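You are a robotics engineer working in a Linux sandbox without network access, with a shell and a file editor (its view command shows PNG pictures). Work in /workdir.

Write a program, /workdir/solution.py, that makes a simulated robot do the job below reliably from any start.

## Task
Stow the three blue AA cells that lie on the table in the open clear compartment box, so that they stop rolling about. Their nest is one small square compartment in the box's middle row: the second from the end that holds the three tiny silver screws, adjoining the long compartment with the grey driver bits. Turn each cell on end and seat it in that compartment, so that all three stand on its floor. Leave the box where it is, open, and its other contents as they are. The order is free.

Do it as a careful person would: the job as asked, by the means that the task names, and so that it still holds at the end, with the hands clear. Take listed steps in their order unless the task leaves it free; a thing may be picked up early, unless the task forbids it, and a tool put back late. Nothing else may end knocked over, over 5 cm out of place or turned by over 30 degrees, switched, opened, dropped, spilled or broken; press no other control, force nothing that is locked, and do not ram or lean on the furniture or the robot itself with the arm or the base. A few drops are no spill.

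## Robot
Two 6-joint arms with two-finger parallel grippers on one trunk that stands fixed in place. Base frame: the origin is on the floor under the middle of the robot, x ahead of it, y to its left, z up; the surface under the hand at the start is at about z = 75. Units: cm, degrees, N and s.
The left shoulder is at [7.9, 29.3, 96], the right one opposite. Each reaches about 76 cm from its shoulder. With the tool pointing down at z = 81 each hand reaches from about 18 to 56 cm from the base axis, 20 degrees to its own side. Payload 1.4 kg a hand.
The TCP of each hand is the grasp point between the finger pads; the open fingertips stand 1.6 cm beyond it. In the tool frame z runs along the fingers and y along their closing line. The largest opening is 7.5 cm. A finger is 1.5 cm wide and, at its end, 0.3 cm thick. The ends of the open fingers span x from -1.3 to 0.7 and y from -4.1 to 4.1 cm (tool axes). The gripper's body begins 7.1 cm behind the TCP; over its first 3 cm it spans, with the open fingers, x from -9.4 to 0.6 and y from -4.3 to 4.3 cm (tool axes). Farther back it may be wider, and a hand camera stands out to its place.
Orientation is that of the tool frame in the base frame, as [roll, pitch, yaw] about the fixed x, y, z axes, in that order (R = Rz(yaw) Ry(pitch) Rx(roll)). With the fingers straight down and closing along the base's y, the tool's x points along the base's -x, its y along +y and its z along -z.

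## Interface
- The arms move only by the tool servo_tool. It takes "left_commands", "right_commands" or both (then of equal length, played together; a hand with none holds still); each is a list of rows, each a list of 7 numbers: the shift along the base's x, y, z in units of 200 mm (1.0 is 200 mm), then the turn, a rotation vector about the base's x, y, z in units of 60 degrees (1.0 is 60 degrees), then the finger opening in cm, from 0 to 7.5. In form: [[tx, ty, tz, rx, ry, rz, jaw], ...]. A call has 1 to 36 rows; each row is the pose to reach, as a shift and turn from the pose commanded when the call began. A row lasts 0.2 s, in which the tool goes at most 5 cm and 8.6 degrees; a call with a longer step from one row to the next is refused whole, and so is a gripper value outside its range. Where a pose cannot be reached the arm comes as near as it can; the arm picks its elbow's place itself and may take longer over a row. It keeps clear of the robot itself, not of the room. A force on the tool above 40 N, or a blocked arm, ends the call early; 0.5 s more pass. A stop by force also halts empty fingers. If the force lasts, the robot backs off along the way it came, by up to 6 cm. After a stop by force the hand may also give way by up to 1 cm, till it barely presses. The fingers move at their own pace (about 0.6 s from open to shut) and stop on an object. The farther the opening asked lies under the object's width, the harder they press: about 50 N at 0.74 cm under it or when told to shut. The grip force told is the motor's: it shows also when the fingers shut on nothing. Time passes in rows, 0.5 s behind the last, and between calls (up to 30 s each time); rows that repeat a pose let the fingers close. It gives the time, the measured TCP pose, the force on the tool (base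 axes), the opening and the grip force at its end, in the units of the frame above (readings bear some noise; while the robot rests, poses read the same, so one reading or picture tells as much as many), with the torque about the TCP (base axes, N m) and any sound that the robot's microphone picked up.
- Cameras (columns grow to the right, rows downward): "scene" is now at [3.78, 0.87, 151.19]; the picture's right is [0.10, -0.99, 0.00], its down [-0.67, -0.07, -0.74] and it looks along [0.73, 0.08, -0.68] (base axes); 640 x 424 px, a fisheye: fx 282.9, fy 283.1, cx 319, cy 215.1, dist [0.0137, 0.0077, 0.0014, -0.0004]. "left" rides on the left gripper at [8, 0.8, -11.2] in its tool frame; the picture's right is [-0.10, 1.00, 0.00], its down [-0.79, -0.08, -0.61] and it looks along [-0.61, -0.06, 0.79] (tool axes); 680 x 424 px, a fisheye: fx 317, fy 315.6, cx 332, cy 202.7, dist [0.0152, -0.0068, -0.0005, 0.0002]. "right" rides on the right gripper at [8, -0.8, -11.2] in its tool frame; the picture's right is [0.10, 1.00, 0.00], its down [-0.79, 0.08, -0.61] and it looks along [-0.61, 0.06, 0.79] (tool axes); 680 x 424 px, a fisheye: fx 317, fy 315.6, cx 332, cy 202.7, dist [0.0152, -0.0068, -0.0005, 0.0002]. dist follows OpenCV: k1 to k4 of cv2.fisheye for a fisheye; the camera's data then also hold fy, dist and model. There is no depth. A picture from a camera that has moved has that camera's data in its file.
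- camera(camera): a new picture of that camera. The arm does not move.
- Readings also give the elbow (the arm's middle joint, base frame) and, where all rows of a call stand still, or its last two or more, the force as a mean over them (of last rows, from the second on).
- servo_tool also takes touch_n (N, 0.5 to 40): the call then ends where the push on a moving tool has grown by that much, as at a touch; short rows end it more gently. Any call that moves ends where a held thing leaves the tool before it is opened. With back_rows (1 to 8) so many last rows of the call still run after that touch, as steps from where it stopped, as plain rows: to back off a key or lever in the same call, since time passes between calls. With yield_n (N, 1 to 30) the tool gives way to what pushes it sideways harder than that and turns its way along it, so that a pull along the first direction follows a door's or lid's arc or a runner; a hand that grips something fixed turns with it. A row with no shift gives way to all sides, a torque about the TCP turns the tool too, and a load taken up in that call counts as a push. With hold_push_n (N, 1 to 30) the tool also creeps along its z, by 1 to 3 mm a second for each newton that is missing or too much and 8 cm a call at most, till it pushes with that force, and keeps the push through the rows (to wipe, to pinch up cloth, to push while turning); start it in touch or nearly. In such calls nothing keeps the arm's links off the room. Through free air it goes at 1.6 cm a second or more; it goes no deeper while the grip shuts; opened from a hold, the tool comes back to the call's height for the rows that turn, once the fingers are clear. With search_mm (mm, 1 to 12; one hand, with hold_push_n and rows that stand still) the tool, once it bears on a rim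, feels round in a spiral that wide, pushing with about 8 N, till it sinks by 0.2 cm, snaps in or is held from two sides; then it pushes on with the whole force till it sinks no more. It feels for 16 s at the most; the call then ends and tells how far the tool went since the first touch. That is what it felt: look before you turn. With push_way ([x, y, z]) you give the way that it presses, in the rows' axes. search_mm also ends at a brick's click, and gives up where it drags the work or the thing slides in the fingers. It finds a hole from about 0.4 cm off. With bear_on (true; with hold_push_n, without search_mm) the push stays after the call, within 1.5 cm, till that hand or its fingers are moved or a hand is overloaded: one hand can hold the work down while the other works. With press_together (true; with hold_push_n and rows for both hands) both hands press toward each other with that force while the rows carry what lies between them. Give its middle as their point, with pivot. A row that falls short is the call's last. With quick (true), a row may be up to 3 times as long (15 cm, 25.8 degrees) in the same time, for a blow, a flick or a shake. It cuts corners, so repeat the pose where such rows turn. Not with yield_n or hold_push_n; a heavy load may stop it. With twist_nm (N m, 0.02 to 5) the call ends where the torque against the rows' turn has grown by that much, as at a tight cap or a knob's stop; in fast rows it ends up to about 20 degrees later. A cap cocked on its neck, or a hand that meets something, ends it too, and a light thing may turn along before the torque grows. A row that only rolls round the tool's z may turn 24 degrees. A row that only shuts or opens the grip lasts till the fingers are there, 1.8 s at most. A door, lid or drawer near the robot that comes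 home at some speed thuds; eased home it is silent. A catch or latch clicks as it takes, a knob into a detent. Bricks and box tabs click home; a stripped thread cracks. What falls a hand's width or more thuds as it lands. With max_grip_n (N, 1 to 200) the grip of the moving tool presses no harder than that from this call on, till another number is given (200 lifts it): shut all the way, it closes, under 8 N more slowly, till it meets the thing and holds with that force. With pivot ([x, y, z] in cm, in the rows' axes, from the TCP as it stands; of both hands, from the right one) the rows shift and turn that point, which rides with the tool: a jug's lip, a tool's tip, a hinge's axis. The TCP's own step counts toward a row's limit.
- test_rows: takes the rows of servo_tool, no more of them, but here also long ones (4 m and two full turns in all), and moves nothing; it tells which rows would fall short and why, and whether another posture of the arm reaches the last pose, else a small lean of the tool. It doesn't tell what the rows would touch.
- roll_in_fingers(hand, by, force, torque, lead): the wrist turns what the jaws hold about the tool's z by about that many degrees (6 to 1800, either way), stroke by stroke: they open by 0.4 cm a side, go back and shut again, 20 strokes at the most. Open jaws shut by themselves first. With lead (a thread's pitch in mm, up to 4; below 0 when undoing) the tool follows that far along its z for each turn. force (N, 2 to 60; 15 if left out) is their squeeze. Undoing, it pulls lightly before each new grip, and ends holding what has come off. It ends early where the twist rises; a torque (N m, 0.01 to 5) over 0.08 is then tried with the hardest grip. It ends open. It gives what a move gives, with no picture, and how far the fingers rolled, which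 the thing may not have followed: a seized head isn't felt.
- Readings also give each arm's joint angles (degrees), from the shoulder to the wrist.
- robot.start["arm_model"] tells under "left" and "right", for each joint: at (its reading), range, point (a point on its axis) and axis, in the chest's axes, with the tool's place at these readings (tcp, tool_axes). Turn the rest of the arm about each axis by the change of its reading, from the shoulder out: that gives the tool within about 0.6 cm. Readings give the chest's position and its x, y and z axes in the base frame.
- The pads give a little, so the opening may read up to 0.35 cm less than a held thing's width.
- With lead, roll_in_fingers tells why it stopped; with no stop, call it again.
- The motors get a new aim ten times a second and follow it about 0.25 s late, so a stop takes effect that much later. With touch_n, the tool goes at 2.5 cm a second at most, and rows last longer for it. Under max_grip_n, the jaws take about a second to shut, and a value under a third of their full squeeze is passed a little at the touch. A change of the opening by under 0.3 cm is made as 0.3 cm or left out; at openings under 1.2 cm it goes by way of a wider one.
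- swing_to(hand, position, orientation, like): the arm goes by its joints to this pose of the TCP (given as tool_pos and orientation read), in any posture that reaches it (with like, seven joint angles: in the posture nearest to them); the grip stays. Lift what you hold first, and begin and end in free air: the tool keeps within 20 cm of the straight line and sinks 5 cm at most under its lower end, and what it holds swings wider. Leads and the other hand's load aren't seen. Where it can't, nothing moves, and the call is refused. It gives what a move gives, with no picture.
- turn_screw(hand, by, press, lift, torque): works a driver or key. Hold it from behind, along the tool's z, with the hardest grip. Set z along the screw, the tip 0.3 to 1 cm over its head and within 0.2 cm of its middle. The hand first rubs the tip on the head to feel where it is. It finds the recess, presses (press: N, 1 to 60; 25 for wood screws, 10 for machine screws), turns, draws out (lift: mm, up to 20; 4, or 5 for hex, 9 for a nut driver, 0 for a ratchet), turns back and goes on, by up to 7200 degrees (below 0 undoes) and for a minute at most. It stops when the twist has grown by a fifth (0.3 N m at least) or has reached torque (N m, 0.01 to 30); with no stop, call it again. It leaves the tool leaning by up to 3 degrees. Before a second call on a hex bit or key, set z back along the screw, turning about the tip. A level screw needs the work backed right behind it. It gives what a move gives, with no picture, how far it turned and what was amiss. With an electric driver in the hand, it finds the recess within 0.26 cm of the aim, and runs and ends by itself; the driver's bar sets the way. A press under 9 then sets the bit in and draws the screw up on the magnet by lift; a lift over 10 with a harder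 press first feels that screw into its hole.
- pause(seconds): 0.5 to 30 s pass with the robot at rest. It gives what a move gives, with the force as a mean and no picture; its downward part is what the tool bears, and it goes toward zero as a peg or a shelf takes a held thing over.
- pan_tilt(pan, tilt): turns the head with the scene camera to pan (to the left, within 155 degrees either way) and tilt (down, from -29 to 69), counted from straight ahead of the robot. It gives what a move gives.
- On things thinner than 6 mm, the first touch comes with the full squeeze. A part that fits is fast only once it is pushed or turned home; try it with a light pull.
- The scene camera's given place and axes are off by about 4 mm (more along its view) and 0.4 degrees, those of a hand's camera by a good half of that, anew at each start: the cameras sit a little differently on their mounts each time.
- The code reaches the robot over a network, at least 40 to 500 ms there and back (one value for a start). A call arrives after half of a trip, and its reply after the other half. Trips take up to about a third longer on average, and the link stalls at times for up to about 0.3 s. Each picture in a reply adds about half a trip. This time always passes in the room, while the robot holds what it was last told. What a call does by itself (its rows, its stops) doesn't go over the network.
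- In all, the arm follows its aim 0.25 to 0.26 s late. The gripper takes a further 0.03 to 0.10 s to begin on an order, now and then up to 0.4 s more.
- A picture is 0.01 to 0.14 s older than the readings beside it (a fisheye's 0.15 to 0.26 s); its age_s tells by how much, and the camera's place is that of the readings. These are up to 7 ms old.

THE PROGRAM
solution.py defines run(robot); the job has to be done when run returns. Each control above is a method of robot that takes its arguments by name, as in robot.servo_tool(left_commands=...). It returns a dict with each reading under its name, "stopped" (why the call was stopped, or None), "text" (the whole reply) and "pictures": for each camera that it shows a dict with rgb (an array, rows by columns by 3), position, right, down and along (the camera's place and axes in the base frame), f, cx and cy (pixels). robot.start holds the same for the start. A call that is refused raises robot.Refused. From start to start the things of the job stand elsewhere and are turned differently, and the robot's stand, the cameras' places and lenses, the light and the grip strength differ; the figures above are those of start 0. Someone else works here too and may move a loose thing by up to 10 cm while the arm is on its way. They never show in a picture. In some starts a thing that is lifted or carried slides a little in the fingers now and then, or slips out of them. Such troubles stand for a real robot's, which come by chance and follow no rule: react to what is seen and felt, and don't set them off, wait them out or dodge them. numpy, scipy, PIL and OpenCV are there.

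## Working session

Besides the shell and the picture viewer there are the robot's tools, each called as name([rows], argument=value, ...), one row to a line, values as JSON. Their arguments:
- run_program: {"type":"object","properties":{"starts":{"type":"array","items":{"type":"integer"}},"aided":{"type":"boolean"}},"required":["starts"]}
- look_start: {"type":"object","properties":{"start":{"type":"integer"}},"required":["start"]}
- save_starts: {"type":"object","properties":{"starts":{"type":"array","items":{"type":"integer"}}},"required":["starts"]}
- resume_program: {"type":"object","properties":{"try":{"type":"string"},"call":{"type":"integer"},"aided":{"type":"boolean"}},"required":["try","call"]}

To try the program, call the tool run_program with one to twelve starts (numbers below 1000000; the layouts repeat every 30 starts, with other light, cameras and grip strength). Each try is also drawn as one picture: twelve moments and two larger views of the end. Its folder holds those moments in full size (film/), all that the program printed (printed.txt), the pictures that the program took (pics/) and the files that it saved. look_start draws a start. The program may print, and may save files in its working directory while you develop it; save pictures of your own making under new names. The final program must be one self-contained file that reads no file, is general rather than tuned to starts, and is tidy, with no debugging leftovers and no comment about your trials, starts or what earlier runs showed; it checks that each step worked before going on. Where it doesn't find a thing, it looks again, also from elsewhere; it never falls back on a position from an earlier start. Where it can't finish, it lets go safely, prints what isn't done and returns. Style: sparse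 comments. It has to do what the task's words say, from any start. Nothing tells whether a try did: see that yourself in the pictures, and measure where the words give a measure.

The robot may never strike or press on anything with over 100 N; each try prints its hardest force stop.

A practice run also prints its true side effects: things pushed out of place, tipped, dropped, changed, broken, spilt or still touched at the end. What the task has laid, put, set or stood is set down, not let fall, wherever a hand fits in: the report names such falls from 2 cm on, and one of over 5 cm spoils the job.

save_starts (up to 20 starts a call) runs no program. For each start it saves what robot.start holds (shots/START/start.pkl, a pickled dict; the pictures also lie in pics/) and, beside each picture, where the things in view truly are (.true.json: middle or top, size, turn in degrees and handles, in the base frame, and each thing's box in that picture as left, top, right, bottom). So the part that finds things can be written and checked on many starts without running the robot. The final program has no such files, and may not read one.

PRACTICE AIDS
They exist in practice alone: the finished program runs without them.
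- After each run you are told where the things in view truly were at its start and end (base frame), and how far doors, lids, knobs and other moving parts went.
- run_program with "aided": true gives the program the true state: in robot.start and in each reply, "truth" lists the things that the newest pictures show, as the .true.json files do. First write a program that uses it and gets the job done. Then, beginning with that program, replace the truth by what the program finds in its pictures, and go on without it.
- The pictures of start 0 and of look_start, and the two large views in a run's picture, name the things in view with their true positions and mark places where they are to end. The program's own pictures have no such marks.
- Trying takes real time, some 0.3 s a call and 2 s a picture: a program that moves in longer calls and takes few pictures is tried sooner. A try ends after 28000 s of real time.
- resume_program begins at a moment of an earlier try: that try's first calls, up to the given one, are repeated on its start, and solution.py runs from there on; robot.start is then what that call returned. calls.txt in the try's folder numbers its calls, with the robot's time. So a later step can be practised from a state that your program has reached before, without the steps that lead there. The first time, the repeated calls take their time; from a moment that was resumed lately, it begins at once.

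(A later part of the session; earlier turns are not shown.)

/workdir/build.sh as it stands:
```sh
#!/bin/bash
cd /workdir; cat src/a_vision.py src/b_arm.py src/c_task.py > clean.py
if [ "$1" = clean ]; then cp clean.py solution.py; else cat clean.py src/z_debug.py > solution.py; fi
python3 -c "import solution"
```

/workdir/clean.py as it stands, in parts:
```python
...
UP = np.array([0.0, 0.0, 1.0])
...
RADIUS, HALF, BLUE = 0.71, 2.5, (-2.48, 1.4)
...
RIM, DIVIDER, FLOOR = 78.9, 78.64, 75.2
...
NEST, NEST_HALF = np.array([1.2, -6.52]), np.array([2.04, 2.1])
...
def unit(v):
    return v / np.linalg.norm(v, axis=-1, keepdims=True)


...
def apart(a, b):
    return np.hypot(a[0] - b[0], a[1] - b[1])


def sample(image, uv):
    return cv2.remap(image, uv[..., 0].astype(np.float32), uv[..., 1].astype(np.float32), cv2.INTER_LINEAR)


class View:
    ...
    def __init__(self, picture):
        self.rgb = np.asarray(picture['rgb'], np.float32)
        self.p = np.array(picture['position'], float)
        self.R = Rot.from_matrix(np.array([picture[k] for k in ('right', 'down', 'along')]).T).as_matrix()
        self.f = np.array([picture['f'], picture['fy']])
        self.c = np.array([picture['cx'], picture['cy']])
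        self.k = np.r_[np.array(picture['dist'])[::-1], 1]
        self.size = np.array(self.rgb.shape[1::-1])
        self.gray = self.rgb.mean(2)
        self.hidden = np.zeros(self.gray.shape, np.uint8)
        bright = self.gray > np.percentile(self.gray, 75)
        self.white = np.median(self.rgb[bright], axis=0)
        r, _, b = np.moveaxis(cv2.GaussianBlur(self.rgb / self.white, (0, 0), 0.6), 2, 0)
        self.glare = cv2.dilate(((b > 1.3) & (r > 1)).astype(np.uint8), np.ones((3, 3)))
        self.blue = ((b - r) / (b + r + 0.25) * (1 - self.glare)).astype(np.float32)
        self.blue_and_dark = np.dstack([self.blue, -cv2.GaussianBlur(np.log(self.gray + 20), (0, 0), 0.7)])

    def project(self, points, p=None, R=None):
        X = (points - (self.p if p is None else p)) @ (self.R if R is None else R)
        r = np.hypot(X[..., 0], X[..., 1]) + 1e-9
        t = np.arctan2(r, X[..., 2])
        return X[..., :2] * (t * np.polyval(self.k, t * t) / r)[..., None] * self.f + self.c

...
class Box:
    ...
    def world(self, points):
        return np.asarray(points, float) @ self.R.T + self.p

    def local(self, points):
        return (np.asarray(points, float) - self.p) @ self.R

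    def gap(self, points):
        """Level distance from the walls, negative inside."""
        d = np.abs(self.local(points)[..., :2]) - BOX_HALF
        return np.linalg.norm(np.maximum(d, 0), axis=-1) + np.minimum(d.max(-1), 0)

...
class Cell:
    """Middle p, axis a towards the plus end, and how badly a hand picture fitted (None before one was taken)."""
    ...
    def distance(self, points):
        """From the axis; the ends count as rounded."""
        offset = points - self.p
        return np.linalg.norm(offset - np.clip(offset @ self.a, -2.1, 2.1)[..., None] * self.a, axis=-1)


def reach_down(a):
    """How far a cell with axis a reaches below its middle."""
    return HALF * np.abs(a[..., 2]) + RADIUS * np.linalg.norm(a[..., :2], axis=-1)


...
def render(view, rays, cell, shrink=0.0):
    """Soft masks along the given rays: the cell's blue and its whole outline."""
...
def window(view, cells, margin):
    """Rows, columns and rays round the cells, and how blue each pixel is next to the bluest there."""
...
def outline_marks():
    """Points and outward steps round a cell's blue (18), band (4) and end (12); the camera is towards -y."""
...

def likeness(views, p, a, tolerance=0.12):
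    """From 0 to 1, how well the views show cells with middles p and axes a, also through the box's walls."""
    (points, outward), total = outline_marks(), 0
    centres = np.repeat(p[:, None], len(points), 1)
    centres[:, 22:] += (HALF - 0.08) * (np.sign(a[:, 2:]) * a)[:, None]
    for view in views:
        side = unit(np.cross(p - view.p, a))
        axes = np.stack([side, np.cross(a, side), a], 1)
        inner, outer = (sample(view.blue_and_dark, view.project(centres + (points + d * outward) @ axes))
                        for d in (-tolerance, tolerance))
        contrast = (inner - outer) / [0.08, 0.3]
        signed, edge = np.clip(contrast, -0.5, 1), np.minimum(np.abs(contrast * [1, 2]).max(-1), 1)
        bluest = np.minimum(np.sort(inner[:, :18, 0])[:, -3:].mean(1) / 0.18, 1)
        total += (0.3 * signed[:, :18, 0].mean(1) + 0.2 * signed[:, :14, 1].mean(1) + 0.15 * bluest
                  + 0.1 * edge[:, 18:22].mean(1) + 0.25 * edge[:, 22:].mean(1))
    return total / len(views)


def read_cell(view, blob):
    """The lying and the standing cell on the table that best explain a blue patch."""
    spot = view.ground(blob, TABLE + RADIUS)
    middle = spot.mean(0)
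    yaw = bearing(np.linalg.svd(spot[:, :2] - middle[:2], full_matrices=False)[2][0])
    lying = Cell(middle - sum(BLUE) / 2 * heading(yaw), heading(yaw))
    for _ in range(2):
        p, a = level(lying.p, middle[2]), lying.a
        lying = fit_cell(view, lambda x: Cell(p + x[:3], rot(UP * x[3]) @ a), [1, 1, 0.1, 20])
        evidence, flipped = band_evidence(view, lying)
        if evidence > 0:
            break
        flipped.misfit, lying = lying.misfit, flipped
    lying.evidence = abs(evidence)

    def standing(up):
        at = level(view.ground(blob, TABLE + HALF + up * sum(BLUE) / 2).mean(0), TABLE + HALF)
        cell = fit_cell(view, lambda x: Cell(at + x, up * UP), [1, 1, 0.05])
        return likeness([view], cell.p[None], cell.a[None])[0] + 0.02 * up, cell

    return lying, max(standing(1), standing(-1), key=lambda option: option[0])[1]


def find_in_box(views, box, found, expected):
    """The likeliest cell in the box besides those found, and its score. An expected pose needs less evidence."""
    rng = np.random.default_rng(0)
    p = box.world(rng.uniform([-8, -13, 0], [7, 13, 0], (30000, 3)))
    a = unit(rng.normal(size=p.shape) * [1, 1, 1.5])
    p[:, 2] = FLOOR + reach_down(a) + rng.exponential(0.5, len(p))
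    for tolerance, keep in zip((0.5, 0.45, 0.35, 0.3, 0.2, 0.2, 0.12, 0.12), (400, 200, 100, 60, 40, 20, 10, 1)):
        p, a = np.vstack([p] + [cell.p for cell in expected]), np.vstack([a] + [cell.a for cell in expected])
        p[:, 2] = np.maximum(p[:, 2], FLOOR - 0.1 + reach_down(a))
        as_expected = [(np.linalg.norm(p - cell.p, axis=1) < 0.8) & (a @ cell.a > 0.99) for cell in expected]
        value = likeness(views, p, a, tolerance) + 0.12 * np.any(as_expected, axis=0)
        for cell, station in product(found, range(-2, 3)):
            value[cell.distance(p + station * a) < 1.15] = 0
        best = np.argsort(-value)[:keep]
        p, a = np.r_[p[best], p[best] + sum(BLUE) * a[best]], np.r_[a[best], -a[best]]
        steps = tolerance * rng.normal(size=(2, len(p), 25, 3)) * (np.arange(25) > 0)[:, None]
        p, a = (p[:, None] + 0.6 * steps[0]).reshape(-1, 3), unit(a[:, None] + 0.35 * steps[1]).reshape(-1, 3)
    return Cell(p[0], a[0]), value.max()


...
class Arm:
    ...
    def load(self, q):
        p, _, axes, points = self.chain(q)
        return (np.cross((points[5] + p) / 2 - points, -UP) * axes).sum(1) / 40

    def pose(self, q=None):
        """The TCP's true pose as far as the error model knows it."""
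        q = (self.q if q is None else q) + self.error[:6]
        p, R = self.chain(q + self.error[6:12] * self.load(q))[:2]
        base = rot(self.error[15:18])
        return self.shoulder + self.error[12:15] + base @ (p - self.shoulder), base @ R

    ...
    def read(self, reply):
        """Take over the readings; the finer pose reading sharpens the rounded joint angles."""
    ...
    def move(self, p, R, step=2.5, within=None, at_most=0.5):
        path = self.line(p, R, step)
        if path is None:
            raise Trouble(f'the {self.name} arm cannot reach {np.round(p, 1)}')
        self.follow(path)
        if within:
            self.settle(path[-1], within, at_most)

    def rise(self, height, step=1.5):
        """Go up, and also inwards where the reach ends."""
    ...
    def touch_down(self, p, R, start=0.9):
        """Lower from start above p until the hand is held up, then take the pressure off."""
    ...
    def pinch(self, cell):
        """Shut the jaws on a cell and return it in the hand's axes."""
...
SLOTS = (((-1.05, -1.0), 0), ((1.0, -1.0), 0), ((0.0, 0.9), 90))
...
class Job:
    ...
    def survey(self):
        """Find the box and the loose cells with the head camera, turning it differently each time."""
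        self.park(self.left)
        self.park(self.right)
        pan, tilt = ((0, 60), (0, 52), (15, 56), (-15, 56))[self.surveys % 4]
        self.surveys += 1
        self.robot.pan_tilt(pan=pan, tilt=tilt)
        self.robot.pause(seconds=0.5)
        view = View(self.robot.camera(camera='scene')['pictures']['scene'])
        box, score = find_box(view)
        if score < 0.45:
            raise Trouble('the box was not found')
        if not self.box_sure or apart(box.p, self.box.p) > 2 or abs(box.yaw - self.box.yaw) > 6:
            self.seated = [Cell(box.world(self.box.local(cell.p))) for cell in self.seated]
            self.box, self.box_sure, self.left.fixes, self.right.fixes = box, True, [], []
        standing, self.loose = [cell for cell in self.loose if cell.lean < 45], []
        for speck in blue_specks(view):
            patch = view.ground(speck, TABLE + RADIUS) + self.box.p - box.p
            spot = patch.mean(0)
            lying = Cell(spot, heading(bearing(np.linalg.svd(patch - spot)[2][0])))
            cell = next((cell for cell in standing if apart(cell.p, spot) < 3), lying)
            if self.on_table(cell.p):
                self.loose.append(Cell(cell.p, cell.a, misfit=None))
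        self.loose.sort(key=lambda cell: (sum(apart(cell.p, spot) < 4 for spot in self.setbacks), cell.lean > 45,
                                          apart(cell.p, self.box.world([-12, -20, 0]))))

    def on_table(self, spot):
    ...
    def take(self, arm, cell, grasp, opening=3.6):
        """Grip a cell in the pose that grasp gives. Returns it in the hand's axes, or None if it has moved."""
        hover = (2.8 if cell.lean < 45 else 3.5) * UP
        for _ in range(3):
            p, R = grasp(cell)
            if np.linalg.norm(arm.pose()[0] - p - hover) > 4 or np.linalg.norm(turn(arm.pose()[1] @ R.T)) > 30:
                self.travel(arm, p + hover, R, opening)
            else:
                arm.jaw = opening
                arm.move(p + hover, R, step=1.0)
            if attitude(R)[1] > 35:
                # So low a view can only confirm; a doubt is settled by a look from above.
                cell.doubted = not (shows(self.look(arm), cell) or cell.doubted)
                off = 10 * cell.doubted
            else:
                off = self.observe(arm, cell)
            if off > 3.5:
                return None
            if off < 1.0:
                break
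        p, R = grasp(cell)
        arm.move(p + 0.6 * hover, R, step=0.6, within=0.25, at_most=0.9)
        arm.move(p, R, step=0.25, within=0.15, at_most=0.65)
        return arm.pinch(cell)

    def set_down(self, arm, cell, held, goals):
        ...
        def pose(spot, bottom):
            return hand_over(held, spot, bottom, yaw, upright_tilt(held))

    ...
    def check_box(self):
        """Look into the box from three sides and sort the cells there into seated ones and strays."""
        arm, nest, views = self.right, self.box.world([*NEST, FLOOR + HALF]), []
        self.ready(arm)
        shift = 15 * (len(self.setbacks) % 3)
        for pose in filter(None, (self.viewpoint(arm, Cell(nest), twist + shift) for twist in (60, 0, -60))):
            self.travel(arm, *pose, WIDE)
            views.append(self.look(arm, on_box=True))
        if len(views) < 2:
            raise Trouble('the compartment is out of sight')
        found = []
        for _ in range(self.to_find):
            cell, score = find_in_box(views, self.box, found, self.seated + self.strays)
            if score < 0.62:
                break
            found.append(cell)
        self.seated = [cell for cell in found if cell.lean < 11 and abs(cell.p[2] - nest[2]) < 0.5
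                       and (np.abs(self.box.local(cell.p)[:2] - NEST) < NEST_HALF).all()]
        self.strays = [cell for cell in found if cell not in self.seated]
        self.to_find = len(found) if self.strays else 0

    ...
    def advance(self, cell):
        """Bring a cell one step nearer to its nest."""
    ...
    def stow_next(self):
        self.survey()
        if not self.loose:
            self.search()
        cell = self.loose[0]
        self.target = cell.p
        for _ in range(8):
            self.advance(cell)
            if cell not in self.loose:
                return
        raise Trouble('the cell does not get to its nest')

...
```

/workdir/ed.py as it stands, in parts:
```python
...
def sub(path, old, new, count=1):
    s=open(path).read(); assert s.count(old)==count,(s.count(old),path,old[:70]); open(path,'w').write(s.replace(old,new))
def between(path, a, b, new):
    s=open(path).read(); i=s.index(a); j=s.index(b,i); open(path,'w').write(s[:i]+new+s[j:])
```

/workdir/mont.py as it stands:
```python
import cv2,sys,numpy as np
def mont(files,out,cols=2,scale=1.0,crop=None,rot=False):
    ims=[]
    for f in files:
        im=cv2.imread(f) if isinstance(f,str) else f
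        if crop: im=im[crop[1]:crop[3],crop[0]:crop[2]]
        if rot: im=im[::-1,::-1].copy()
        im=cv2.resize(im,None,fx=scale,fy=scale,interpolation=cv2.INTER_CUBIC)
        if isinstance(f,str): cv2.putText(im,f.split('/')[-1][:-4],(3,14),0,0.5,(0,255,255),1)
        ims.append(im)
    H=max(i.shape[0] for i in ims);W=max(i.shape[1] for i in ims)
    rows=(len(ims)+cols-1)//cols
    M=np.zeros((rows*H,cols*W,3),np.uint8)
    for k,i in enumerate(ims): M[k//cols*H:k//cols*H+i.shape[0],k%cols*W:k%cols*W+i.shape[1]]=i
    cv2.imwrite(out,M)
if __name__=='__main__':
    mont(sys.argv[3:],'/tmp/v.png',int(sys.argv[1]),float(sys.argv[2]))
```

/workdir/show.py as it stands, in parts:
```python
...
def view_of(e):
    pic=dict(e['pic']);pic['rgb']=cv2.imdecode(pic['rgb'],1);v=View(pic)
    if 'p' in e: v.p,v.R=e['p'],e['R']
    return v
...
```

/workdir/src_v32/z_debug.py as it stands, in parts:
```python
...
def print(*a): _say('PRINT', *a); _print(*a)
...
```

```bash
cd /workdir && cat ed.py && python3 - <<'E'
from ed import *
sub(A,"""        self.blue_and_dark = np.dstack([self.blue, -cv2.GaussianBlur(np.log(self.gray + 20), (0, 0), 0.7)])
""","""        # Per pixel: blueness, darkness, and whether a known cell shows there.
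        self.cues = np.dstack([self.blue, -cv2.GaussianBlur(np.log(self.gray + 20), (0, 0), 0.7), 0 * self.blue])
""")
between(A,"def likeness(","def read_cell(",'''def mark_known(view, cell):
    rows, cols, rays, _ = window(view, [cell], 1.0)
    view.cues[rows, cols, 2] = np.maximum(view.cues[rows, cols, 2], render(view, rays, cell, -0.5)[1])


def likeness(views, p, a, tolerance=0.12):
    """From 0 to 1, how well the views show cells with middles p and axes a, wherever no known cell hides them."""
    (points, outward), total, weight = outline_marks(), 0, 0
    centres = np.repeat(p[:, None], len(points), 1)
    centres[:, 22:] += (HALF - 0.08) * (np.sign(a[:, 2:]) * a)[:, None]
    shares = np.concatenate([[share / n] * n for share, n in ((0.3, 18), (0.2, 14), (0.1, 4), (0.25, 12), (0.15, 1))])
    for view in views:
        side = unit(np.cross(p - view.p, a))
        axes = np.stack([side, np.cross(a, side), a], 1)
        inner, outer = (sample(view.cues, view.project(centres + (points + d * outward) @ axes))
                        for d in (-tolerance, tolerance))
        contrast, free = (inner - outer)[..., :2] / [0.08, 0.3], (1 - inner[..., 2]) * (1 - outer[..., 2])
        signed, edge = np.clip(contrast, -0.5, 1), np.minimum(np.abs(contrast * [1, 2]).max(-1), 1)
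        bluest = np.minimum(np.sort((inner[..., 0] * free)[:, :18])[:, -3:].mean(1) / 0.18, 1)
        counts = np.c_[free[:, :18], free[:, :14], free[:, 18:], free[:, :18].mean(1)]
        total += (np.c_[signed[:, :18, 0], signed[:, :14, 1], edge[:, 18:], bluest] * counts) @ shares
        weight += 0.2 + 0.8 * counts @ shares
    return total / weight


''')
E
./build.sh; grep -n "def read_cell" src/a_vision.py; awk 'length>120' clean.py
cat > t44.py <<'E'
from show import *
from multiprocessing import Pool
np.set_printoptions(suppress=True,precision=2,linewidth=200)
S=pickle.load(open('/tmp/aud.pkl','rb'))
def one(s):
    name,E,b,T=s;b=Box(*b);V=[view_of(e) for e in E];out=[];rng=np.random.default_rng(1)
    st=[t for t in T if abs(t[2]-77.7)<.06 and (abs(b.local(t)[:2]-NEST)<1.6).all()]
    X=[Cell(t+rng.normal(size=3)*[.15,.15,0]) for t in st]
    G=[b.world([*(NEST+slot),77.7]) for slot,_ in SLOTS];X+=[Cell(g) for g in G if all(apart(g,t)>1.3 for t in st)][:1]
    F=[]
    for k in range(min(3,len(T)+1)):
        c,v=find_in_box(V,b,F,X);e=min([np.linalg.norm(c.p-t) for t in T] or [9]);near=min(T,key=lambda t:np.linalg.norm(c.p-t)) if T else None
        kind='extra' if k==len(T) else 'WRONG' if e>0.6 else 'nest' if any(near is t for t in st) else 'stray'
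        out.append((name,kind,k,v,e,c.lean,b.local(c.p)-[*NEST,0]));F.append(c)
        for w in V: mark_known(w,c)
    return out
if __name__=='__main__':
    O=sum(Pool(2).map(one,S),[]);pickle.dump(O,open('/tmp/o44.pkl','wb'))
    for kind,k in product(('nest','stray','WRONG','extra'),range(3)):
        X=np.array([o[3:6] for o in O if o[1:3]==(kind,k)])
        if len(X): print(kind,k,len(X),'min',X.min(0),'med',np.median(X,0),'max',X.max(0))
    for o in O:
        if o[1]=='WRONG' or o[1]=='extra' and o[3]>0.48 or o[1]!='extra' and o[3]<0.66: print(*[round(x,2) if isinstance(x,float) else x for x in o])
E
time OMP_NUM_THREADS=1 OPENBLAS_NUM_THREADS=1 python3 t44.py
```

```text
A,B,C,Z='src/a_vision.py','src/b_arm.py','src/c_task.py','src/z_debug.py'
def sub(path, old, new, count=1):
    s=open(path).read(); assert s.count(old)==count,(s.count(old),path,old[:70]); open(path,'w').write(s.replace(old,new))
def between(path, a, b, new):
    s=open(path).read(); i=s.index(a); j=s.index(b,i); open(path,'w').write(s[:i]+new+s[j:])
427:def read_cell(view, blob):
nest 0 124 min [0.73 0.04 0.21] med [0.82 0.11 1.47] max [0.9  0.19 3.27]
nest 1 82 min [0.69 0.04 0.36] med [0.78 0.11 1.46] max [ 0.86  0.19 30.72]
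nest 2 36 min [0.61 0.02 0.19] med [0.75 0.12 1.51] max [0.83 0.18 4.04]
stray 0 23 min [0.65 0.07 0.83] med [ 0.81  0.19 37.05] max [ 0.89  0.27 89.99]
stray 1 9 min [ 0.72  0.08 20.49] med [ 0.8   0.15 30.21] max [ 0.88  0.19 44.02]
stray 2 6 min [0.62 0.07 1.23] med [0.72 0.09 3.07] max [ 0.82  0.21 38.06]
extra 0 3 min [ 0.41  9.   25.74] med [ 0.43  9.   26.72] max [ 0.5   9.   71.19]
extra 1 56 min [ 0.38  2.9  26.95] med [ 0.45  6.04 84.62] max [ 0.61 22.24 89.87]
extra 2 49 min [ 0.39  3.   20.48] med [ 0.44  3.58 83.7 ] max [ 0.54 22.34 89.76]
021_start25 drop3 extra 2 0.54 7.2 30.43 [-1.14 -7.96 78.3 ]
021_start27 drop1 extra 0 0.5 9 26.72 [-1.88 -7.65 78.01]
021_start27 drop2 extra 1 0.49 3.53 26.95 [-1.81 -7.74 77.78]
021_start27 drop3 extra 2 0.5 3.59 26.23 [-1.87 -7.7  77.91]
022_start24 a270 extra 1 0.49 8.54 89.82 [-4.85  0.92 75.91]
022_start24 a288 extra 1 0.5 19.38 50.19 [ 6.35 12.73 77.26]
023_start2 a90 stray 0 0.65 0.12 0.83 [-1.16 -4.29 77.62]
023_start2 a389 nest 2 0.65 0.12 2.36 [-1.17 -0.99 77.63]
023_start24 a253 extra 2 0.49 3.21 84.48 [-3.76 -0.15 76.16]
023_start26 a410 extra 2 0.49 3.69 89.02 [-4.1  -0.23 75.89]
023_start29 a151 extra 2 0.48 3.62 76.89 [ 4.45 -2.56 77.02]
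023_start29 a380 stray 2 0.62 0.07 38.06 [ 3.65  3.58 77.56]
024_start130 a97 extra 1 0.5 3.38 81.56 [-4.28 -0.28 76.23]
024_start130 a204 extra 2 0.52 3.42 87.14 [-4.02 -0.08 75.93]
024_start134 a100 extra 1 0.51 3.71 89.1 [-4.21 -0.07 75.88]
024_start134 a195 extra 2 0.5 3.57 88.26 [-4.04 -0.08 75.89]
024_start135 a99 extra 1 0.56 22.21 58.55 [ 0.55 21.49 78.2 ]
024_start135 a182 extra 2 0.53 22.34 61.69 [ 0.56 21.61 78.03]
024_start135 a286 nest 2 0.61 0.09 0.7 [-0.8  -0.67 77.61]
028_start143 a340 nest 2 0.64 0.1 1.98 [-1.02 -1.12 77.62]
031_start150 a80 extra 1 0.56 22.24 56.79 [ 1.27 21.05 77.12]
031_start151 a101 extra 1 0.5 3.58 87.67 [-4.05 -0.09 75.97]
031_start151 a203 extra 2 0.5 3.69 88.93 [-4.22 -0.12 76.04]
034_start1020 a82 extra 1 0.61 22.2 50.32 [ 0.97 21.14 77.24]
036_start1037 a284 nest 2 0.64 0.09 0.8 [-0.89 -1.1  77.61]
real	4m32.607s
user	7m57.526s
sys	0m48.361s
```

```bash
cd /workdir && python3 - <<'E'
from ed import *
s=open(A).read(); i=s.index("def find_in_box(")
open(A,'w').write(s[:i]+'''def find_in_box(views, box, found, expected):
    """The likeliest cell in the box besides those found, and by how much it passes; an expected pose passes sooner."""
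    rng = np.random.default_rng(0)
    p = box.world(rng.uniform([-8, -13, 0], [7, 13, 0], (30000, 3)))
    a = unit(rng.normal(size=p.shape) * [1, 1, 1.5])
    p[:, 2] = FLOOR + reach_down(a) + rng.exponential(0.5, len(p))
    for tolerance, keep in zip((0.5, 0.45, 0.35, 0.3, 0.2, 0.2, 0.12, 0.12), (400, 200, 100, 60, 40, 20, 10, 1)):
        p, a = np.vstack([p] + [cell.p for cell in expected]), np.vstack([a] + [cell.a for cell in expected])
        p[:, 2] = np.maximum(p[:, 2], FLOOR - 0.1 + reach_down(a))
        likely = np.any([(np.linalg.norm(p - cell.p, axis=1) < 0.8) & (a @ cell.a > 0.99) for cell in expected], axis=0)
        value = (likeness(views, p, a, tolerance) + 0.12 * likely) * (box.gap(p) < 0)
        for cell, station in product(found, range(-2, 3)):
            value[cell.distance(p + station * a) < 1.15] = 0
        best = np.argsort(-value)[:keep]
        p, a = np.r_[p[best], p[best] + sum(BLUE) * a[best]], np.r_[a[best], -a[best]]
        steps = tolerance * rng.normal(size=(2, len(p), 25, 3)) * (np.arange(25) > 0)[:, None]
        p, a = (p[:, None] + 0.6 * steps[0]).reshape(-1, 3), unit(a[:, None] + 0.35 * steps[1]).reshape(-1, 3)
    return Cell(p[0], a[0]), value[best[0]] - (0.5 if likely[best[0]] else 0.59)
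''')
sub(C,"""        found = []
        for _ in range(self.to_find):
            cell, score = find_in_box(views, self.box, found, self.seated + self.strays)
            if score < 0.62:
                break
            found.append(cell)
""","""        found, slots = [], [Cell(nest + self.box.R[:, :2] @ slot) for slot, _ in SLOTS]
        for _ in range(self.to_find):
            cell, margin = find_in_box(views, self.box, found, self.seated + self.strays + slots)
            if margin < 0:
                break
            found.append(cell)
            for view in views:
                mark_known(view, cell)
""")
sub(C,"""        self.loose.sort(key=lambda cell: (sum(apart(cell.p, spot) < 4 for spot in self.setbacks), cell.lean > 45,
                                          apart(cell.p, self.box.world([-12, -20, 0]))))
""","""        corner = self.box.world([-12, -20, 0])
        self.loose.sort(key=lambda cell: (self.troubles(cell), cell.lean > 45, apart(cell.p, corner)))

    def troubles(self, cell):
        return sum(apart(cell.p, spot) < 4 for spot in self.setbacks)
""")
sub(C,"""        arm.move(p, R, step=0.25, within=0.15, at_most=0.65)
        return arm.pinch(cell)
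""","""        if cell.lean > 45 and self.troubles(cell):
            # The table's height may be misjudged here, so feel for it.
            arm.touch_down(p - 0.4 * UP, R, start=1.3)
            arm.rise(0.2)
            cell.p = cell.p + (arm.pose()[0] - p) * UP
        else:
            arm.move(p, R, step=0.25, within=0.15, at_most=0.65)
        return arm.pinch(cell)
""")
sub(C,"""        self.target = cell.p
        for _ in range(8):
            self.advance(cell)
""","""        for _ in range(8):
            self.target = cell.p
            self.advance(cell)
""")
sub('t44.py',"X+=[Cell(g) for g in G if all(apart(g,t)>1.3 for t in st)][:1]","X+=[Cell(g) for g in G]")
sub('t44.py',"o[3]>0.48 or o[1]!='extra' and o[3]<0.66","o[3]>-0.08 or o[1]!='extra' and o[3]<0.14 or o[1]=='nest' and o[5]>6 or o[1]=='stray' and o[5]<25")
E
./build.sh; awk 'length>120' clean.py; time OMP_NUM_THREADS=1 OPENBLAS_NUM_THREADS=1 python3 t44.py
```

```text
nest 0 124 min [0.22 0.04 0.15] med [0.32 0.12 1.35] max [0.39 0.2  3.42]
nest 1 82 min [0.1  0.03 0.16] med [0.28 0.11 1.31] max [ 0.37  0.23 31.99]
nest 2 36 min [0.11 0.07 0.21] med [0.25 0.11 1.59] max [0.33 0.16 4.09]
stray 0 23 min [0.06 0.07 0.83] med [ 0.22  0.19 37.05] max [ 0.3   0.27 89.26]
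stray 1 9 min [ 0.13  0.07 19.87] med [ 0.21  0.13 30.98] max [ 0.29  0.22 45.36]
stray 2 6 min [0.03 0.07 0.44] med [0.13 0.13 2.56] max [ 0.22  0.22 38.04]
extra 0 3 min [-0.18  9.   25.74] med [-0.16  9.   32.31] max [-0.14  9.   71.19]
extra 1 56 min [-0.21  3.2  29.73] med [-0.14  6.07 85.7 ] max [-0.06 22.03 90.  ]
extra 2 49 min [-0.22  2.85 31.  ] med [-0.15  3.55 85.27] max [-0.09 19.97 89.55]
021_start26 drop3 stray 2 0.16 0.15 1.04 [ 0.54 -3.46 77.62]
021_start27 drop3 nest 1 0.1 0.17 31.99 [-0.86 -0.74 77.62]
021_start28 drop3 stray 2 0.14 0.22 28.57 [-1.06 -4.86 77.67]
021_start29 drop3 stray 1 0.21 0.21 24.96 [-0.05 -3.53 77.67]
023_start2 a90 stray 0 0.06 0.12 0.83 [-1.16 -4.29 77.62]
023_start2 a152 stray 0 0.14 0.2 1.07 [-0.05 -4.43 77.82]
023_start24 a186 stray 1 0.23 0.11 19.87 [ 4.37 -1.2  77.74]
023_start28 a211 stray 1 0.13 0.22 33.31 [-0.74 -3.5  77.58]
023_start29 a356 stray 2 0.22 0.08 0.79 [-0.08 -0.4  82.68]
023_start29 a380 stray 2 0.03 0.16 38.04 [ 3.67  3.73 77.51]
023_start29 a461 nest 1 0.33 0.23 7.8 [ 0.2   0.5  77.67]
024_start135 a99 extra 1 -0.06 19.57 63.68 [ 0.41 18.75 79.72]
024_start135 a286 nest 2 0.11 0.11 1.53 [-0.78 -0.62 77.62]
028_start140 a278 stray 2 0.13 0.11 0.44 [ 4.5  -0.63 77.61]
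028_start140 a318 stray 2 0.1 0.07 4.07 [ 4.55 -0.63 77.68]
034_start1020 a82 extra 1 -0.07 20.66 61.13 [ 0.61 19.62 78.21]
036_start1037 a284 nest 2 0.13 0.1 0.54 [-0.86 -1.08 77.61]
real	4m48.517s
user	8m17.451s
sys	0m52.304s
```

```bash
cd /workdir && cat > t45.py <<'E'
from show import *
S=pickle.load(open('/tmp/aud.pkl','rb'));ims=[]
for name,E,b,T in S:
    if name in sys.argv[1:]:
        b=Box(*b)
        for e in E:
            v=view_of(e);u,w=v.project(b.world([*NEST,77.5])).astype(int);u=max(u,70);w=max(w,60)
            ims.append(v.rgb[w-60:w+60,u-70:u+70,::-1].astype(np.uint8))
mont(ims,'/tmp/v.png',3,3.0)
E
python3 t45.py "021_start27 drop3" "023_start29 a461"
```

```text
(no output)
```

View /tmp/v.png

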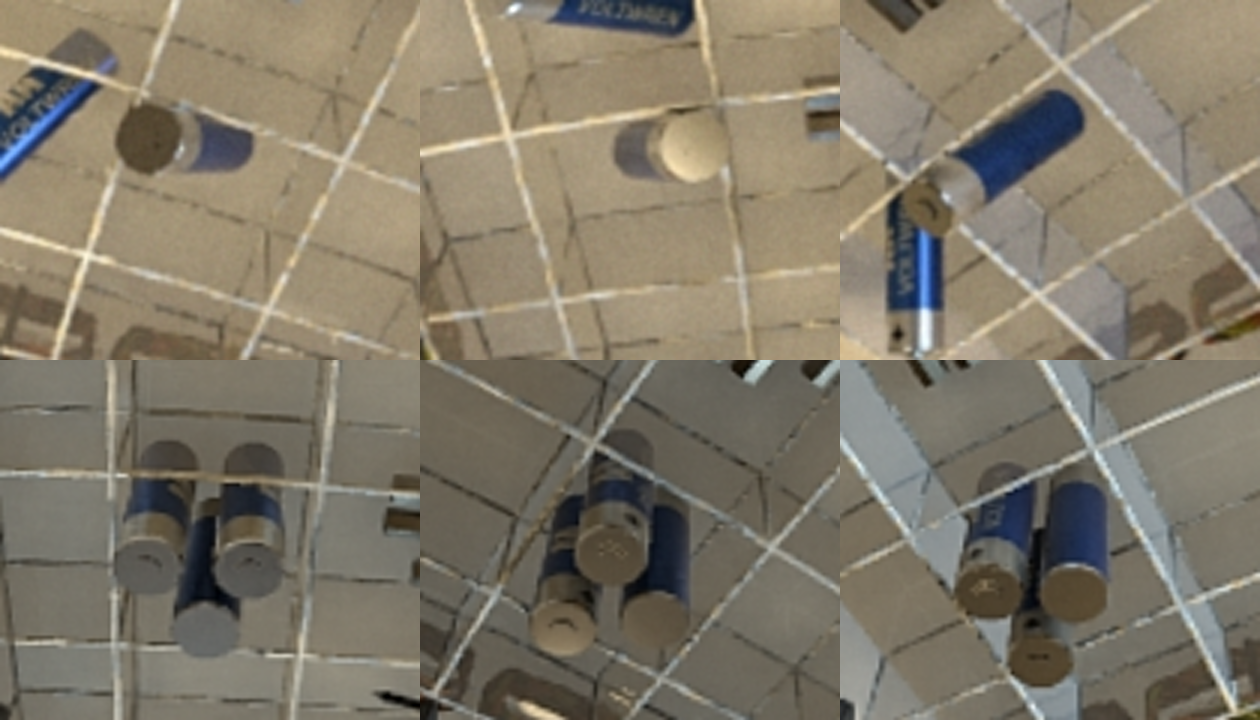

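```bash
cd /workdir && ./build.sh && echo "Job.troubles = lambda s, c: 1" >> solution.py && python3 -c "import solution"
```

```text
(no output)
```

run_program(starts=[1020,1034,136,140], aided=true)

```text
start 1020: the program ran to its end; ended at 451 s after 304 calls; force stops 0; side effects: none; picture: runs/037_start1020/film.png
truly, at the start (base frame, cm): aa battery middle [39.0, 33.8, 75.7], turned 122.0 degrees; spare compartment top [48.0, -6.6, 75.2], turned 90.0 degrees; aa battery middle [50.1, -25.8, 75.7], turned 69.0 degrees; aa battery middle [49.6, 17.4, 75.7], turned -69.0 degrees; bit holder middle [40.9, -5.1, 75.6], turned 88.0 degrees; flat driver bit middle [42.1, -7.4, 75.5], turned -90.0 degrees; cross driver bit middle [42.1, -6.4, 75.5], turned -92.0 degrees; nylon wing screw middle [40.7, 7.8, 75.5], turned -90.0 degrees; nylon wing screw middle [40.5, 6.9, 75.5], turned 90.0 degrees; steel bolt middle [40.8, 0.7, 75.4], turned 96.0 degrees; black screw middle [42.4, -0.7, 75.5], turned 83.0 degrees; nylon wing screw middle [40.7, 6.0, 75.5], turned -90.0 degrees; steel bolt middle [40.5, 1.1, 75.4], turned -83.0 degrees; nylon wing screw middle [40.5, 5.1, 75.5], turned 90.0 degrees; steel bolt middle [40.7, 2.2, 75.4], turned 94.0 degrees; brass bolt middle [41.1, 2.8, 75.4], turned -88.0 degrees
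truly, at the end (base frame, cm): aa battery middle [48.3, -5.5, 77.7], turned 164.0 degrees; spare compartment top [48.0, -6.6, 75.2], turned 90.0 degrees; aa battery middle [47.0, -7.4, 77.7], turned 164.0 degrees; aa battery middle [49.1, -7.3, 77.7], turned 164.0 degrees; hex nut middle [39.6, 11.6, 75.4], turned 130.0 degrees; hex nut middle [41.2, 12.0, 75.4], turned 176.0 degrees; hex nut middle [39.6, 9.9, 75.4], turned 107.0 degrees; rudder middle [63.4, 60.7, 90.6], turned to 0.0 degrees (shut 0.0, open 25.0); nylon wing screw middle [40.7, 7.8, 75.5], turned -90.0 degrees; elevator middle [64.1, 60.9, 84.2], turned to -0.0 degrees (shut 0.0, open 25.0); nylon wing screw middle [40.5, 6.9, 75.5], turned 90.0 degrees; flat driver bit middle [42.1, -7.4, 75.5], turned -90.0 degrees; nylon wing screw middle [40.7, 6.0, 75.5], turned -90.0 degrees; pliers middle [65.8, -41.7, 75.8], turned -118.0 degrees; nylon wing screw middle [40.5, 5.1, 75.5], turned 90.0 degrees; cross driver bit middle [42.1, -6.4, 75.5], turned -92.0 degrees
truly, parts that move: rudder turns from 0 (shut) to 25 (open) degrees: 0 at the start, 0 to 0 on the way, 0 at the end; elevator turns from 0 (shut) to 25 (open) degrees: -0 at the start, -0 to -0 on the way, -0 at the end; compartment box lid turns from 0 (shut) to 181 (open) degrees: 181 at the start, 181 to 181 on the way, 181 at the end
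seated 3

start 1034: the program ran to its end; ended at 539 s after 320 calls; force stops 0; side effects: none; picture: runs/037_start1034/film.png
truly, at the start (base frame, cm): aa battery middle [39.7, 24.5, 75.7], turned 103.0 degrees; spare compartment top [47.9, -16.6, 75.2], turned 90.0 degrees; aa battery middle [44.5, -37.0, 75.7], turned 135.0 degrees; aa battery middle [34.1, 23.0, 75.7], turned 23.0 degrees; bit holder middle [40.9, -15.1, 75.6], turned 88.0 degrees; flat driver bit middle [42.1, -17.4, 75.5], turned -90.0 degrees; cross driver bit middle [42.1, -16.4, 75.5], turned -92.0 degrees; black screw middle [42.4, -10.7, 75.5], turned 83.0 degrees; steel bolt middle [40.8, -9.3, 75.4], turned 96.0 degrees; steel bolt middle [40.5, -8.9, 75.4], turned -83.0 degrees; steel bolt middle [40.7, -7.8, 75.4], turned 94.0 degrees; brass bolt middle [41.1, -7.2, 75.4], turned -88.0 degrees; steel bolt middle [40.8, -6.3, 75.4], turned 89.0 degrees; compartment box middle [46.8, -10.0, 76.9], turned 90.0 degrees; nylon wing screw middle [40.5, -4.9, 75.5], turned 90.0 degrees; nylon wing screw middle [40.7, -4.0, 75.5], turned -90.0 degrees
truly, at the end (base frame, cm): aa battery middle [48.0, -15.8, 77.7], turned 155.0 degrees; spare compartment top [48.0, -16.6, 75.2], turned 90.0 degrees; aa battery middle [47.2, -17.5, 77.7], turned 164.0 degrees; aa battery middle [48.9, -17.5, 77.7], turned 164.0 degrees; flat driver bit middle [42.1, -17.4, 75.5], turned -90.0 degrees; rudder middle [63.4, 50.7, 90.6], turned to 0.0 degrees (shut 0.0, open 25.0); cross driver bit middle [42.1, -16.4, 75.5], turned -92.0 degrees; bit holder middle [41.0, -15.1, 75.6], turned 88.0 degrees; elevator middle [64.1, 50.9, 84.2], turned to -0.0 degrees (shut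 0.0, open 25.0); servo lead hank middle [54.6, -20.2, 76.7], turned 90.0 degrees; steel bolt middle [40.8, -9.3, 75.4], turned 96.0 degrees; steel bolt middle [40.5, -8.9, 75.4], turned -83.0 degrees; steel bolt middle [40.7, -7.8, 75.4], turned 94.0 degrees; compartment box middle [46.8, -10.0, 76.9], turned 90.0 degrees; tail wheel middle [65.8, 50.6, 76.3], turned to -0.0 degrees (shut 0.0, open 360.0); pliers middle [65.8, -51.7, 75.8], turned -118.0 degrees
truly, parts that move: rudder turns from 0 (shut) to 25 (open) degrees: 0 at the start, 0 to 0 on the way, 0 at the end; elevator turns from 0 (shut) to 25 (open) degrees: -0 at the start, -0 to -0 on the way, -0 at the end; compartment box lid turns from 0 (shut) to 181 (open) degrees: 181 at the start, 181 to 181 on the way, 181 at the end; left box catch turns from 0 (shut) to 80 (open) degrees: 80 at the start, 80 to 80 on the way, 80 at the end; tail wheel turns from 0 (shut) to 360 (open) degrees: -0 at the start, -0 to -0 on the way, -0 at the end
seated 3

start 136: the program ran to its end; ended at 535 s after 311 calls; force stops 0; side effects: none; picture: runs/037_start136/film.png
truly, at the start (base frame, cm): aa battery middle [43.2, 8.3, 75.7], turned -112.0 degrees; spare compartment top [47.9, -16.6, 75.2], turned 90.0 degrees; aa battery middle [52.6, -42.8, 75.7], turned 43.0 degrees; aa battery middle [42.8, 15.6, 75.7], turned -134.0 degrees; rudder middle [63.4, 50.7, 90.6], turned to 0.0 degrees (shut 0.0, open 25.0); bit holder middle [40.9, -15.1, 75.6], turned 88.0 degrees; flat driver bit middle [42.1, -17.4, 75.5], turned -90.0 degrees; cross driver bit middle [42.1, -16.4, 75.5], turned -92.0 degrees; elevator middle [64.1, 50.9, 84.2], turned to -0.0 degrees (shut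 0.0, open 25.0); black screw middle [42.4, -10.7, 75.5], turned 83.0 degrees; steel bolt middle [40.8, -9.3, 75.4], turned 96.0 degrees; steel bolt middle [40.5, -8.9, 75.4], turned -83.0 degrees; steel bolt middle [40.7, -7.8, 75.4], turned 94.0 degrees; steel bolt middle [40.8, -6.3, 75.4], turned 89.0 degrees; compartment box middle [46.8, -10.0, 76.9], turned 90.0 degrees; nylon wing screw middle [40.5, -4.9, 75.5], turned 90.0 degrees
truly, at the end (base frame, cm): aa battery middle [49.0, -17.7, 77.7], turned 164.0 degrees; spare compartment top [48.0, -16.6, 75.2], turned 90.0 degrees; aa battery middle [46.9, -17.6, 77.7], turned 164.0 degrees; aa battery middle [48.1, -15.6, 77.7], turned 164.0 degrees; flat driver bit middle [42.1, -17.4, 75.5], turned -90.0 degrees; cross driver bit middle [42.1, -16.4, 75.5], turned -92.0 degrees; bit holder middle [41.0, -15.1, 75.6], turned 88.0 degrees; rudder middle [63.4, 50.7, 90.6], turned to 0.0 degrees (shut 0.0, open 25.0); elevator middle [64.1, 50.9, 84.2], turned to -0.0 degrees (shut 0.0, open 25.0); servo lead hank middle [54.6, -20.2, 76.7], turned 90.0 degrees; black screw middle [42.5, -10.7, 75.5], turned 83.0 degrees; steel bolt middle [40.8, -9.3, 75.4], turned 96.0 degrees; steel bolt middle [40.5, -8.9, 75.4], turned -83.0 degrees; steel bolt middle [40.7, -7.8, 75.4], turned 94.0 degrees; compartment box middle [46.8, -10.0, 76.9], turned 90.0 degrees; brass bolt middle [41.1, -7.2, 75.4], turned -88.0 degrees
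truly, parts that move: rudder turns from 0 (shut) to 25 (open) degrees: 0 at the start, 0 to 0 on the way, 0 at the end; elevator turns from 0 (shut) to 25 (open) degrees: -0 at the start, -0 to -0 on the way, -0 at the end; servo tester power button slides from 0 (shut) to 2 (open) mm: -0 at the start, -0 to -0 on the way, -0 at the end; servo tester knob turns from -120 (shut) to 120 (open) degrees: -120 at the start, -120 to -120 on the way, -120 at the end; kitchen scale tare button slides from 0 (shut) to 2 (open) mm: -0 at the start, -0 to -0 on the way, -0 at the end; left box catch turns from 0 (shut) to 80 (open) degrees: 80 at the start, 80 to 80 on the way, 80 at the end
seated 3

start 140: the program ran to its end; ended at 518 s after 321 calls; force stops 0; side effects: none; picture: runs/037_start140/film.png
truly, at the start (base frame, cm): aa battery middle [43.8, 8.4, 75.7], turned 151.0 degrees; spare compartment top [47.9, -16.6, 75.2], turned 90.0 degrees; aa battery middle [50.3, -35.2, 75.7], turned -127.0 degrees; aa battery middle [38.0, 23.0, 75.7], turned -167.0 degrees; bit holder middle [40.9, -15.1, 75.6], turned 88.0 degrees; flat driver bit middle [42.1, -17.4, 75.5], turned -90.0 degrees; cross driver bit middle [42.1, -16.4, 75.5], turned -92.0 degrees; black screw middle [42.4, -10.7, 75.5], turned 83.0 degrees; steel bolt middle [40.5, -8.9, 75.4], turned -83.0 degrees; steel bolt middle [40.7, -7.8, 75.4], turned 94.0 degrees; brass bolt middle [41.1, -7.2, 75.4], turned -88.0 degrees; steel bolt middle [40.8, -6.3, 75.4], turned 89.0 degrees; compartment box middle [46.8, -10.0, 76.9], turned 90.0 degrees; nylon wing screw middle [40.5, -4.9, 75.5], turned 90.0 degrees; nylon wing screw middle [40.7, -4.0, 75.5], turned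 -90.0 degrees; nylon wing screw middle [40.5, -3.1, 75.5], turned 90.0 degrees
truly, at the end (base frame, cm): aa battery middle [48.8, -17.6, 77.7], turned 164.0 degrees; spare compartment top [48.0, -16.6, 75.2], turned 90.0 degrees; aa battery middle [47.2, -17.5, 77.7], turned 164.0 degrees; aa battery middle [48.1, -15.9, 77.7], turned 164.0 degrees; flat driver bit middle [42.1, -17.4, 75.5], turned -90.0 degrees; cross driver bit middle [42.1, -16.4, 75.5], turned -92.0 degrees; bit holder middle [41.0, -15.1, 75.6], turned 88.0 degrees; rudder middle [63.4, 50.7, 90.6], turned to 0.0 degrees (shut 0.0, open 25.0); black screw middle [40.0, -12.2, 75.5], turned 44.0 degrees; elevator middle [64.1, 50.9, 84.2], turned to -0.0 degrees (shut 0.0, open 25.0); servo lead hank middle [54.6, -20.2, 76.7], turned 90.0 degrees; black screw middle [42.5, -10.7, 75.5], turned 83.0 degrees; steel bolt middle [40.8, -9.3, 75.4], turned 96.0 degrees; steel bolt middle [40.5, -8.9, 75.4], turned -83.0 degrees; pliers middle [65.8, -51.7, 75.8], turned -118.0 degrees; steel bolt middle [40.7, -7.8, 75.4], turned 94.0 degrees
truly, parts that move: rudder turns from 0 (shut) to 25 (open) degrees: 0 at the start, 0 to 0 on the way, 0 at the end; elevator turns from 0 (shut) to 25 (open) degrees: -0 at the start, -0 to -0 on the way, -0 at the end; compartment box lid turns from 0 (shut) to 181 (open) degrees: 181 at the start, 181 to 181 on the way, 181 at the end
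seated 3
```

```bash
cd /workdir && for d in runs/037_*; do echo == $d; grep -E "grip 0 |NOTE|PRINT|REPLY|\] seated|\] down" $d/dbg.txt | cut -c1-120 | awk '/down/{d=$0;next} /grip 0/{print d " || " $0;d="";next} {print}' | cut -c1-150; done
```

```text
== runs/037_start1020
[35 62s] down [-0.05 -0.04  0.26] || [37 64s] grip 0 1.29 tip [  2.93 -26.44  75.1 ]
[49 85s] down [ 0.16  0.1  -0.2 ] || [59 99s] grip 0 1.29 tip [  0.12 -19.33  78.93]
[92 134s] seated [-1.04 -0.88 77.64] lean 1+ dir 167 score 0.39 err [-0.04 -0.   -0.06] yaw 170.0 tilt 90
[120 183s] down [ 0.05 -0.05  0.07] || [122 184s] grip 0 1.31 tip [ 2.74 18.02 75.08]
[149 226s] down [-0.07  0.12  0.38] || [151 228s] grip 0 1.29 tip [-13.86  15.46  75.28]
[161 248s] down [0.19 0.02 0.36] || [169 261s] grip 0 1.29 tip [  0.08 -19.39  78.88]
[204 299s] seated [ 1.09 -0.76 77.61] lean 1+ dir -125 score 0.34 err [-0.01  0.02 -0.09] yaw 167.0 tilt 90
[204 299s] seated [-1.05 -0.89 77.67] lean 1+ dir -55 score 0.32 err [-0.05 -0.01 -0.03] yaw 167.0 tilt 90
[221 326s] down [-0.01 -0.05  0.47] || [223 327s] grip 0 1.31 tip [-7.16 33.03 75.67]
[248 365s] down [-0.04  0.14  0.38] || [250 367s] grip 0 1.29 tip [-14.01  15.69  75.32]
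[260 387s] down [0.23 0.08 0.18] || [268 400s] grip 0 1.29 tip [  0.05 -19.57  78.86]
[301 442s] seated [ 0.4   0.98 77.62] lean 2+ dir -167 score 0.33 err [ 0.1  -0.04 -0.08] yaw 164.0 tilt 90
[301 442s] seated [-1.   -0.9  77.62] lean 2+ dir -146 score 0.27 err [-0.   -0.02 -0.08] yaw 164.0 tilt 90
[301 442s] seated [ 1.09 -0.72 77.61] lean 1+ dir -110 score 0.29 err [-0.01  0.06 -0.09] yaw 164.0 tilt 90
== runs/037_start1034
[38 77s] down [-0.02 -0.03  0.48] || [40 79s] grip 0 1.29 tip [ -7.86 -32.75  75.51]
[60 112s] down [0.03 0.04 0.4 ] || [62 114s] grip 0 1.29 tip [ -4.43 -23.51  75.47]
[72 135s] down [ 0.07 -0.03  0.22] || [81 150s] grip 0 1.29 tip [ -0.37 -18.34  78.79]
[114 192s] seated [-0.73 -0.82 77.62] lean 1+ dir 130 score 0.29 err [-0.03  0.16 -0.08] yaw 170.0 tilt 90
[143 247s] down [-0.15 -0.06  0.11] || [145 250s] grip 0 1.29 tip [-13.26  32.41  75.21]
[169 290s] down [0.04 0.09 0.42] || [171 292s] grip 0 1.29 tip [-13.61  16.12  75.42]
[181 314s] down [0.23 0.11 0.25] || [188 328s] grip 0 1.29 tip [  0.01 -19.41  78.92]
[221 371s] seated [-0.71 -0.86 77.6 ] lean 0+ dir 59 score 0.20 err [ 0.09  0.12 -0.1 ] yaw 167.0 tilt 90
[221 371s] seated [ 0.88 -0.94 77.63] lean 1+ dir 30 score 0.28 err [-0.02  0.04 -0.07] yaw 165.0 tilt 90
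[239 402s] down [0.02 0.   0.34] || [241 405s] grip 0 1.29 tip [-6.42 33.23 75.52]
[264 443s] down [0.07 0.04 0.41] || [266 445s] grip 0 1.29 tip [-13.67  15.92  75.36]
[276 467s] down [ 0.15 -0.02  0.34] || [283 481s] grip 0 1.29 tip [ -0.12 -19.7   78.86]
[317 529s] seated [ 0.14  0.65 77.65] lean 5+ dir 104 score 0.25 err [ 0.14 -0.07 -0.05] yaw 155.0 tilt 90
[317 529s] seated [-0.71 -0.87 77.62] lean 2+ dir -152 score 0.15 err [ 0.09  0.11 -0.08] yaw 164.0 tilt 90
[317 529s] seated [ 0.92 -0.88 77.61] lean 1+ dir 132 score 0.17 err [ 0.02  0.1  -0.09] yaw 164.0 tilt 90
== runs/037_start136
[39 78s] down [0.05 0.07 0.3 ] || [41 80s] grip 0 1.29 tip [  5.16 -33.22  75.31]
[51 100s] down [ 0.11 -0.06  0.1 ] || [58 114s] grip 0 1.29 tip [ -0.21 -19.16  78.85]
[89 154s] seated [-1.08 -1.04 77.61] lean 1+ dir -139 score 0.34 err [ 0.02  0.04 -0.09] yaw 170.0 tilt 90
[118 212s] down [-0.02 -0.14  0.08] || [120 215s] grip 0 1.33 tip [-3.87 17.41 75.06]
[149 269s] down [0.03 0.02 0.41] || [151 271s] grip 0 1.26 tip [-13.32   3.74  75.47]
[160 292s] down [ 0.12 -0.01  0.41] || [167 305s] grip 0 1.29 tip [ -0.45 -19.22  78.88]
[203 350s] seated [-1.08 -1.04 77.61] lean 1+ dir -139 score 0.32 err [ 0.02  0.04 -0.09] yaw 166.0 tilt 90
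[203 350s] seated [ 1.02 -1.1  77.62] lean 2+ dir -149 score 0.36 err [ 0.02  0.08 -0.08] yaw 166.0 tilt 90
[222 384s] down [-0.01 -0.12  0.05] || [224 387s] grip 0 1.29 tip [-3.45 26.02 75.17]
[250 433s] down [ 0.05 -0.11  0.31] || [252 436s] grip 0 1.26 tip [-13.4   15.11  75.37]
[262 457s] down [0.07 0.25 0.19] || [269 471s] grip 0 1.29 tip [ -0.18 -19.15  78.96]
[308 524s] seated [ 0.12  0.95 77.63] lean 3+ dir -164 score 0.33 err [ 0.02  0.03 -0.07] yaw 164.0 tilt 90
[308 524s] seated [-1.08 -1.04 77.61] lean 1+ dir -139 score 0.28 err [ 0.02  0.04 -0.09] yaw 164.0 tilt 90
[308 524s] seated [ 1.02 -1.1  77.62] lean 2+ dir -149 score 0.30 err [ 0.02  0.08 -0.08] yaw 164.0 tilt 90
== runs/037_start140
[35 65s] down [0.04 0.14 0.51] || [37 67s] grip 0 1.3 tip [  3.08 -25.46  75.35]
[59 104s] down [ 0.12 -0.04  0.47] || [61 106s] grip 0 1.3 tip [ -3.79 -23.81  75.44]
[72 127s] down [ 0.11  0.08 -0.  ] || [80 142s] grip 0 1.3 tip [ -0.13 -19.33  78.9 ]
[112 181s] seated [-0.75 -0.96 77.61] lean 1+ dir -122 score 0.32 err [-0.05  0.02 -0.09] yaw 170.0 tilt 90
[140 233s] down [-0.03  0.04  0.18] || [142 235s] grip 0 1.3 tip [-3.7  18.7  75.22]
[166 276s] down [-0.03  0.05  0.52] || [168 278s] grip 0 1.3 tip [-13.54   7.8   75.6 ]
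[178 299s] down [ 0.03 -0.03  0.3 ] || [186 313s] grip 0 1.3 tip [ -0.13 -19.34  78.77]
[217 351s] seated [-0.75 -1.03 77.63] lean 3+ dir 62 score 0.23 err [ 0.05 -0.05 -0.07] yaw 167.0 tilt 90
[217 351s] seated [ 0.8  -1.   77.66] lean 1+ dir -73 score 0.28 err [-0.    0.08 -0.04] yaw -176.0 tilt 90
[236 379s] down [-0.03 -0.11  0.1 ] || [238 381s] grip 0 1.3 tip [-9.61 32.71 75.11]
[262 422s] down [-0.02  0.01  0.53] || [264 424s] grip 0 1.3 tip [-12.79   3.5   75.54]
[273 444s] down [0.12 0.12 0.34] || [281 458s] grip 0 1.3 tip [ -0.3  -19.33  78.84]
[318 507s] seated [ 0.13  0.66 77.65] lean 4+ dir 126 score 0.23 err [ 0.03  0.04 -0.05] yaw 164.0 tilt 90
[318 507s] seated [ 0.86 -0.92 77.62] lean 2+ dir -87 score 0.20 err [ 0.06  0.16 -0.08] yaw 164.0 tilt 90
[318 507s] seated [-0.54 -0.98 77.66] lean 6+ dir -175 score 0.09 err [ 0.26 -0.   -0.04] yaw 164.0 tilt 90
```

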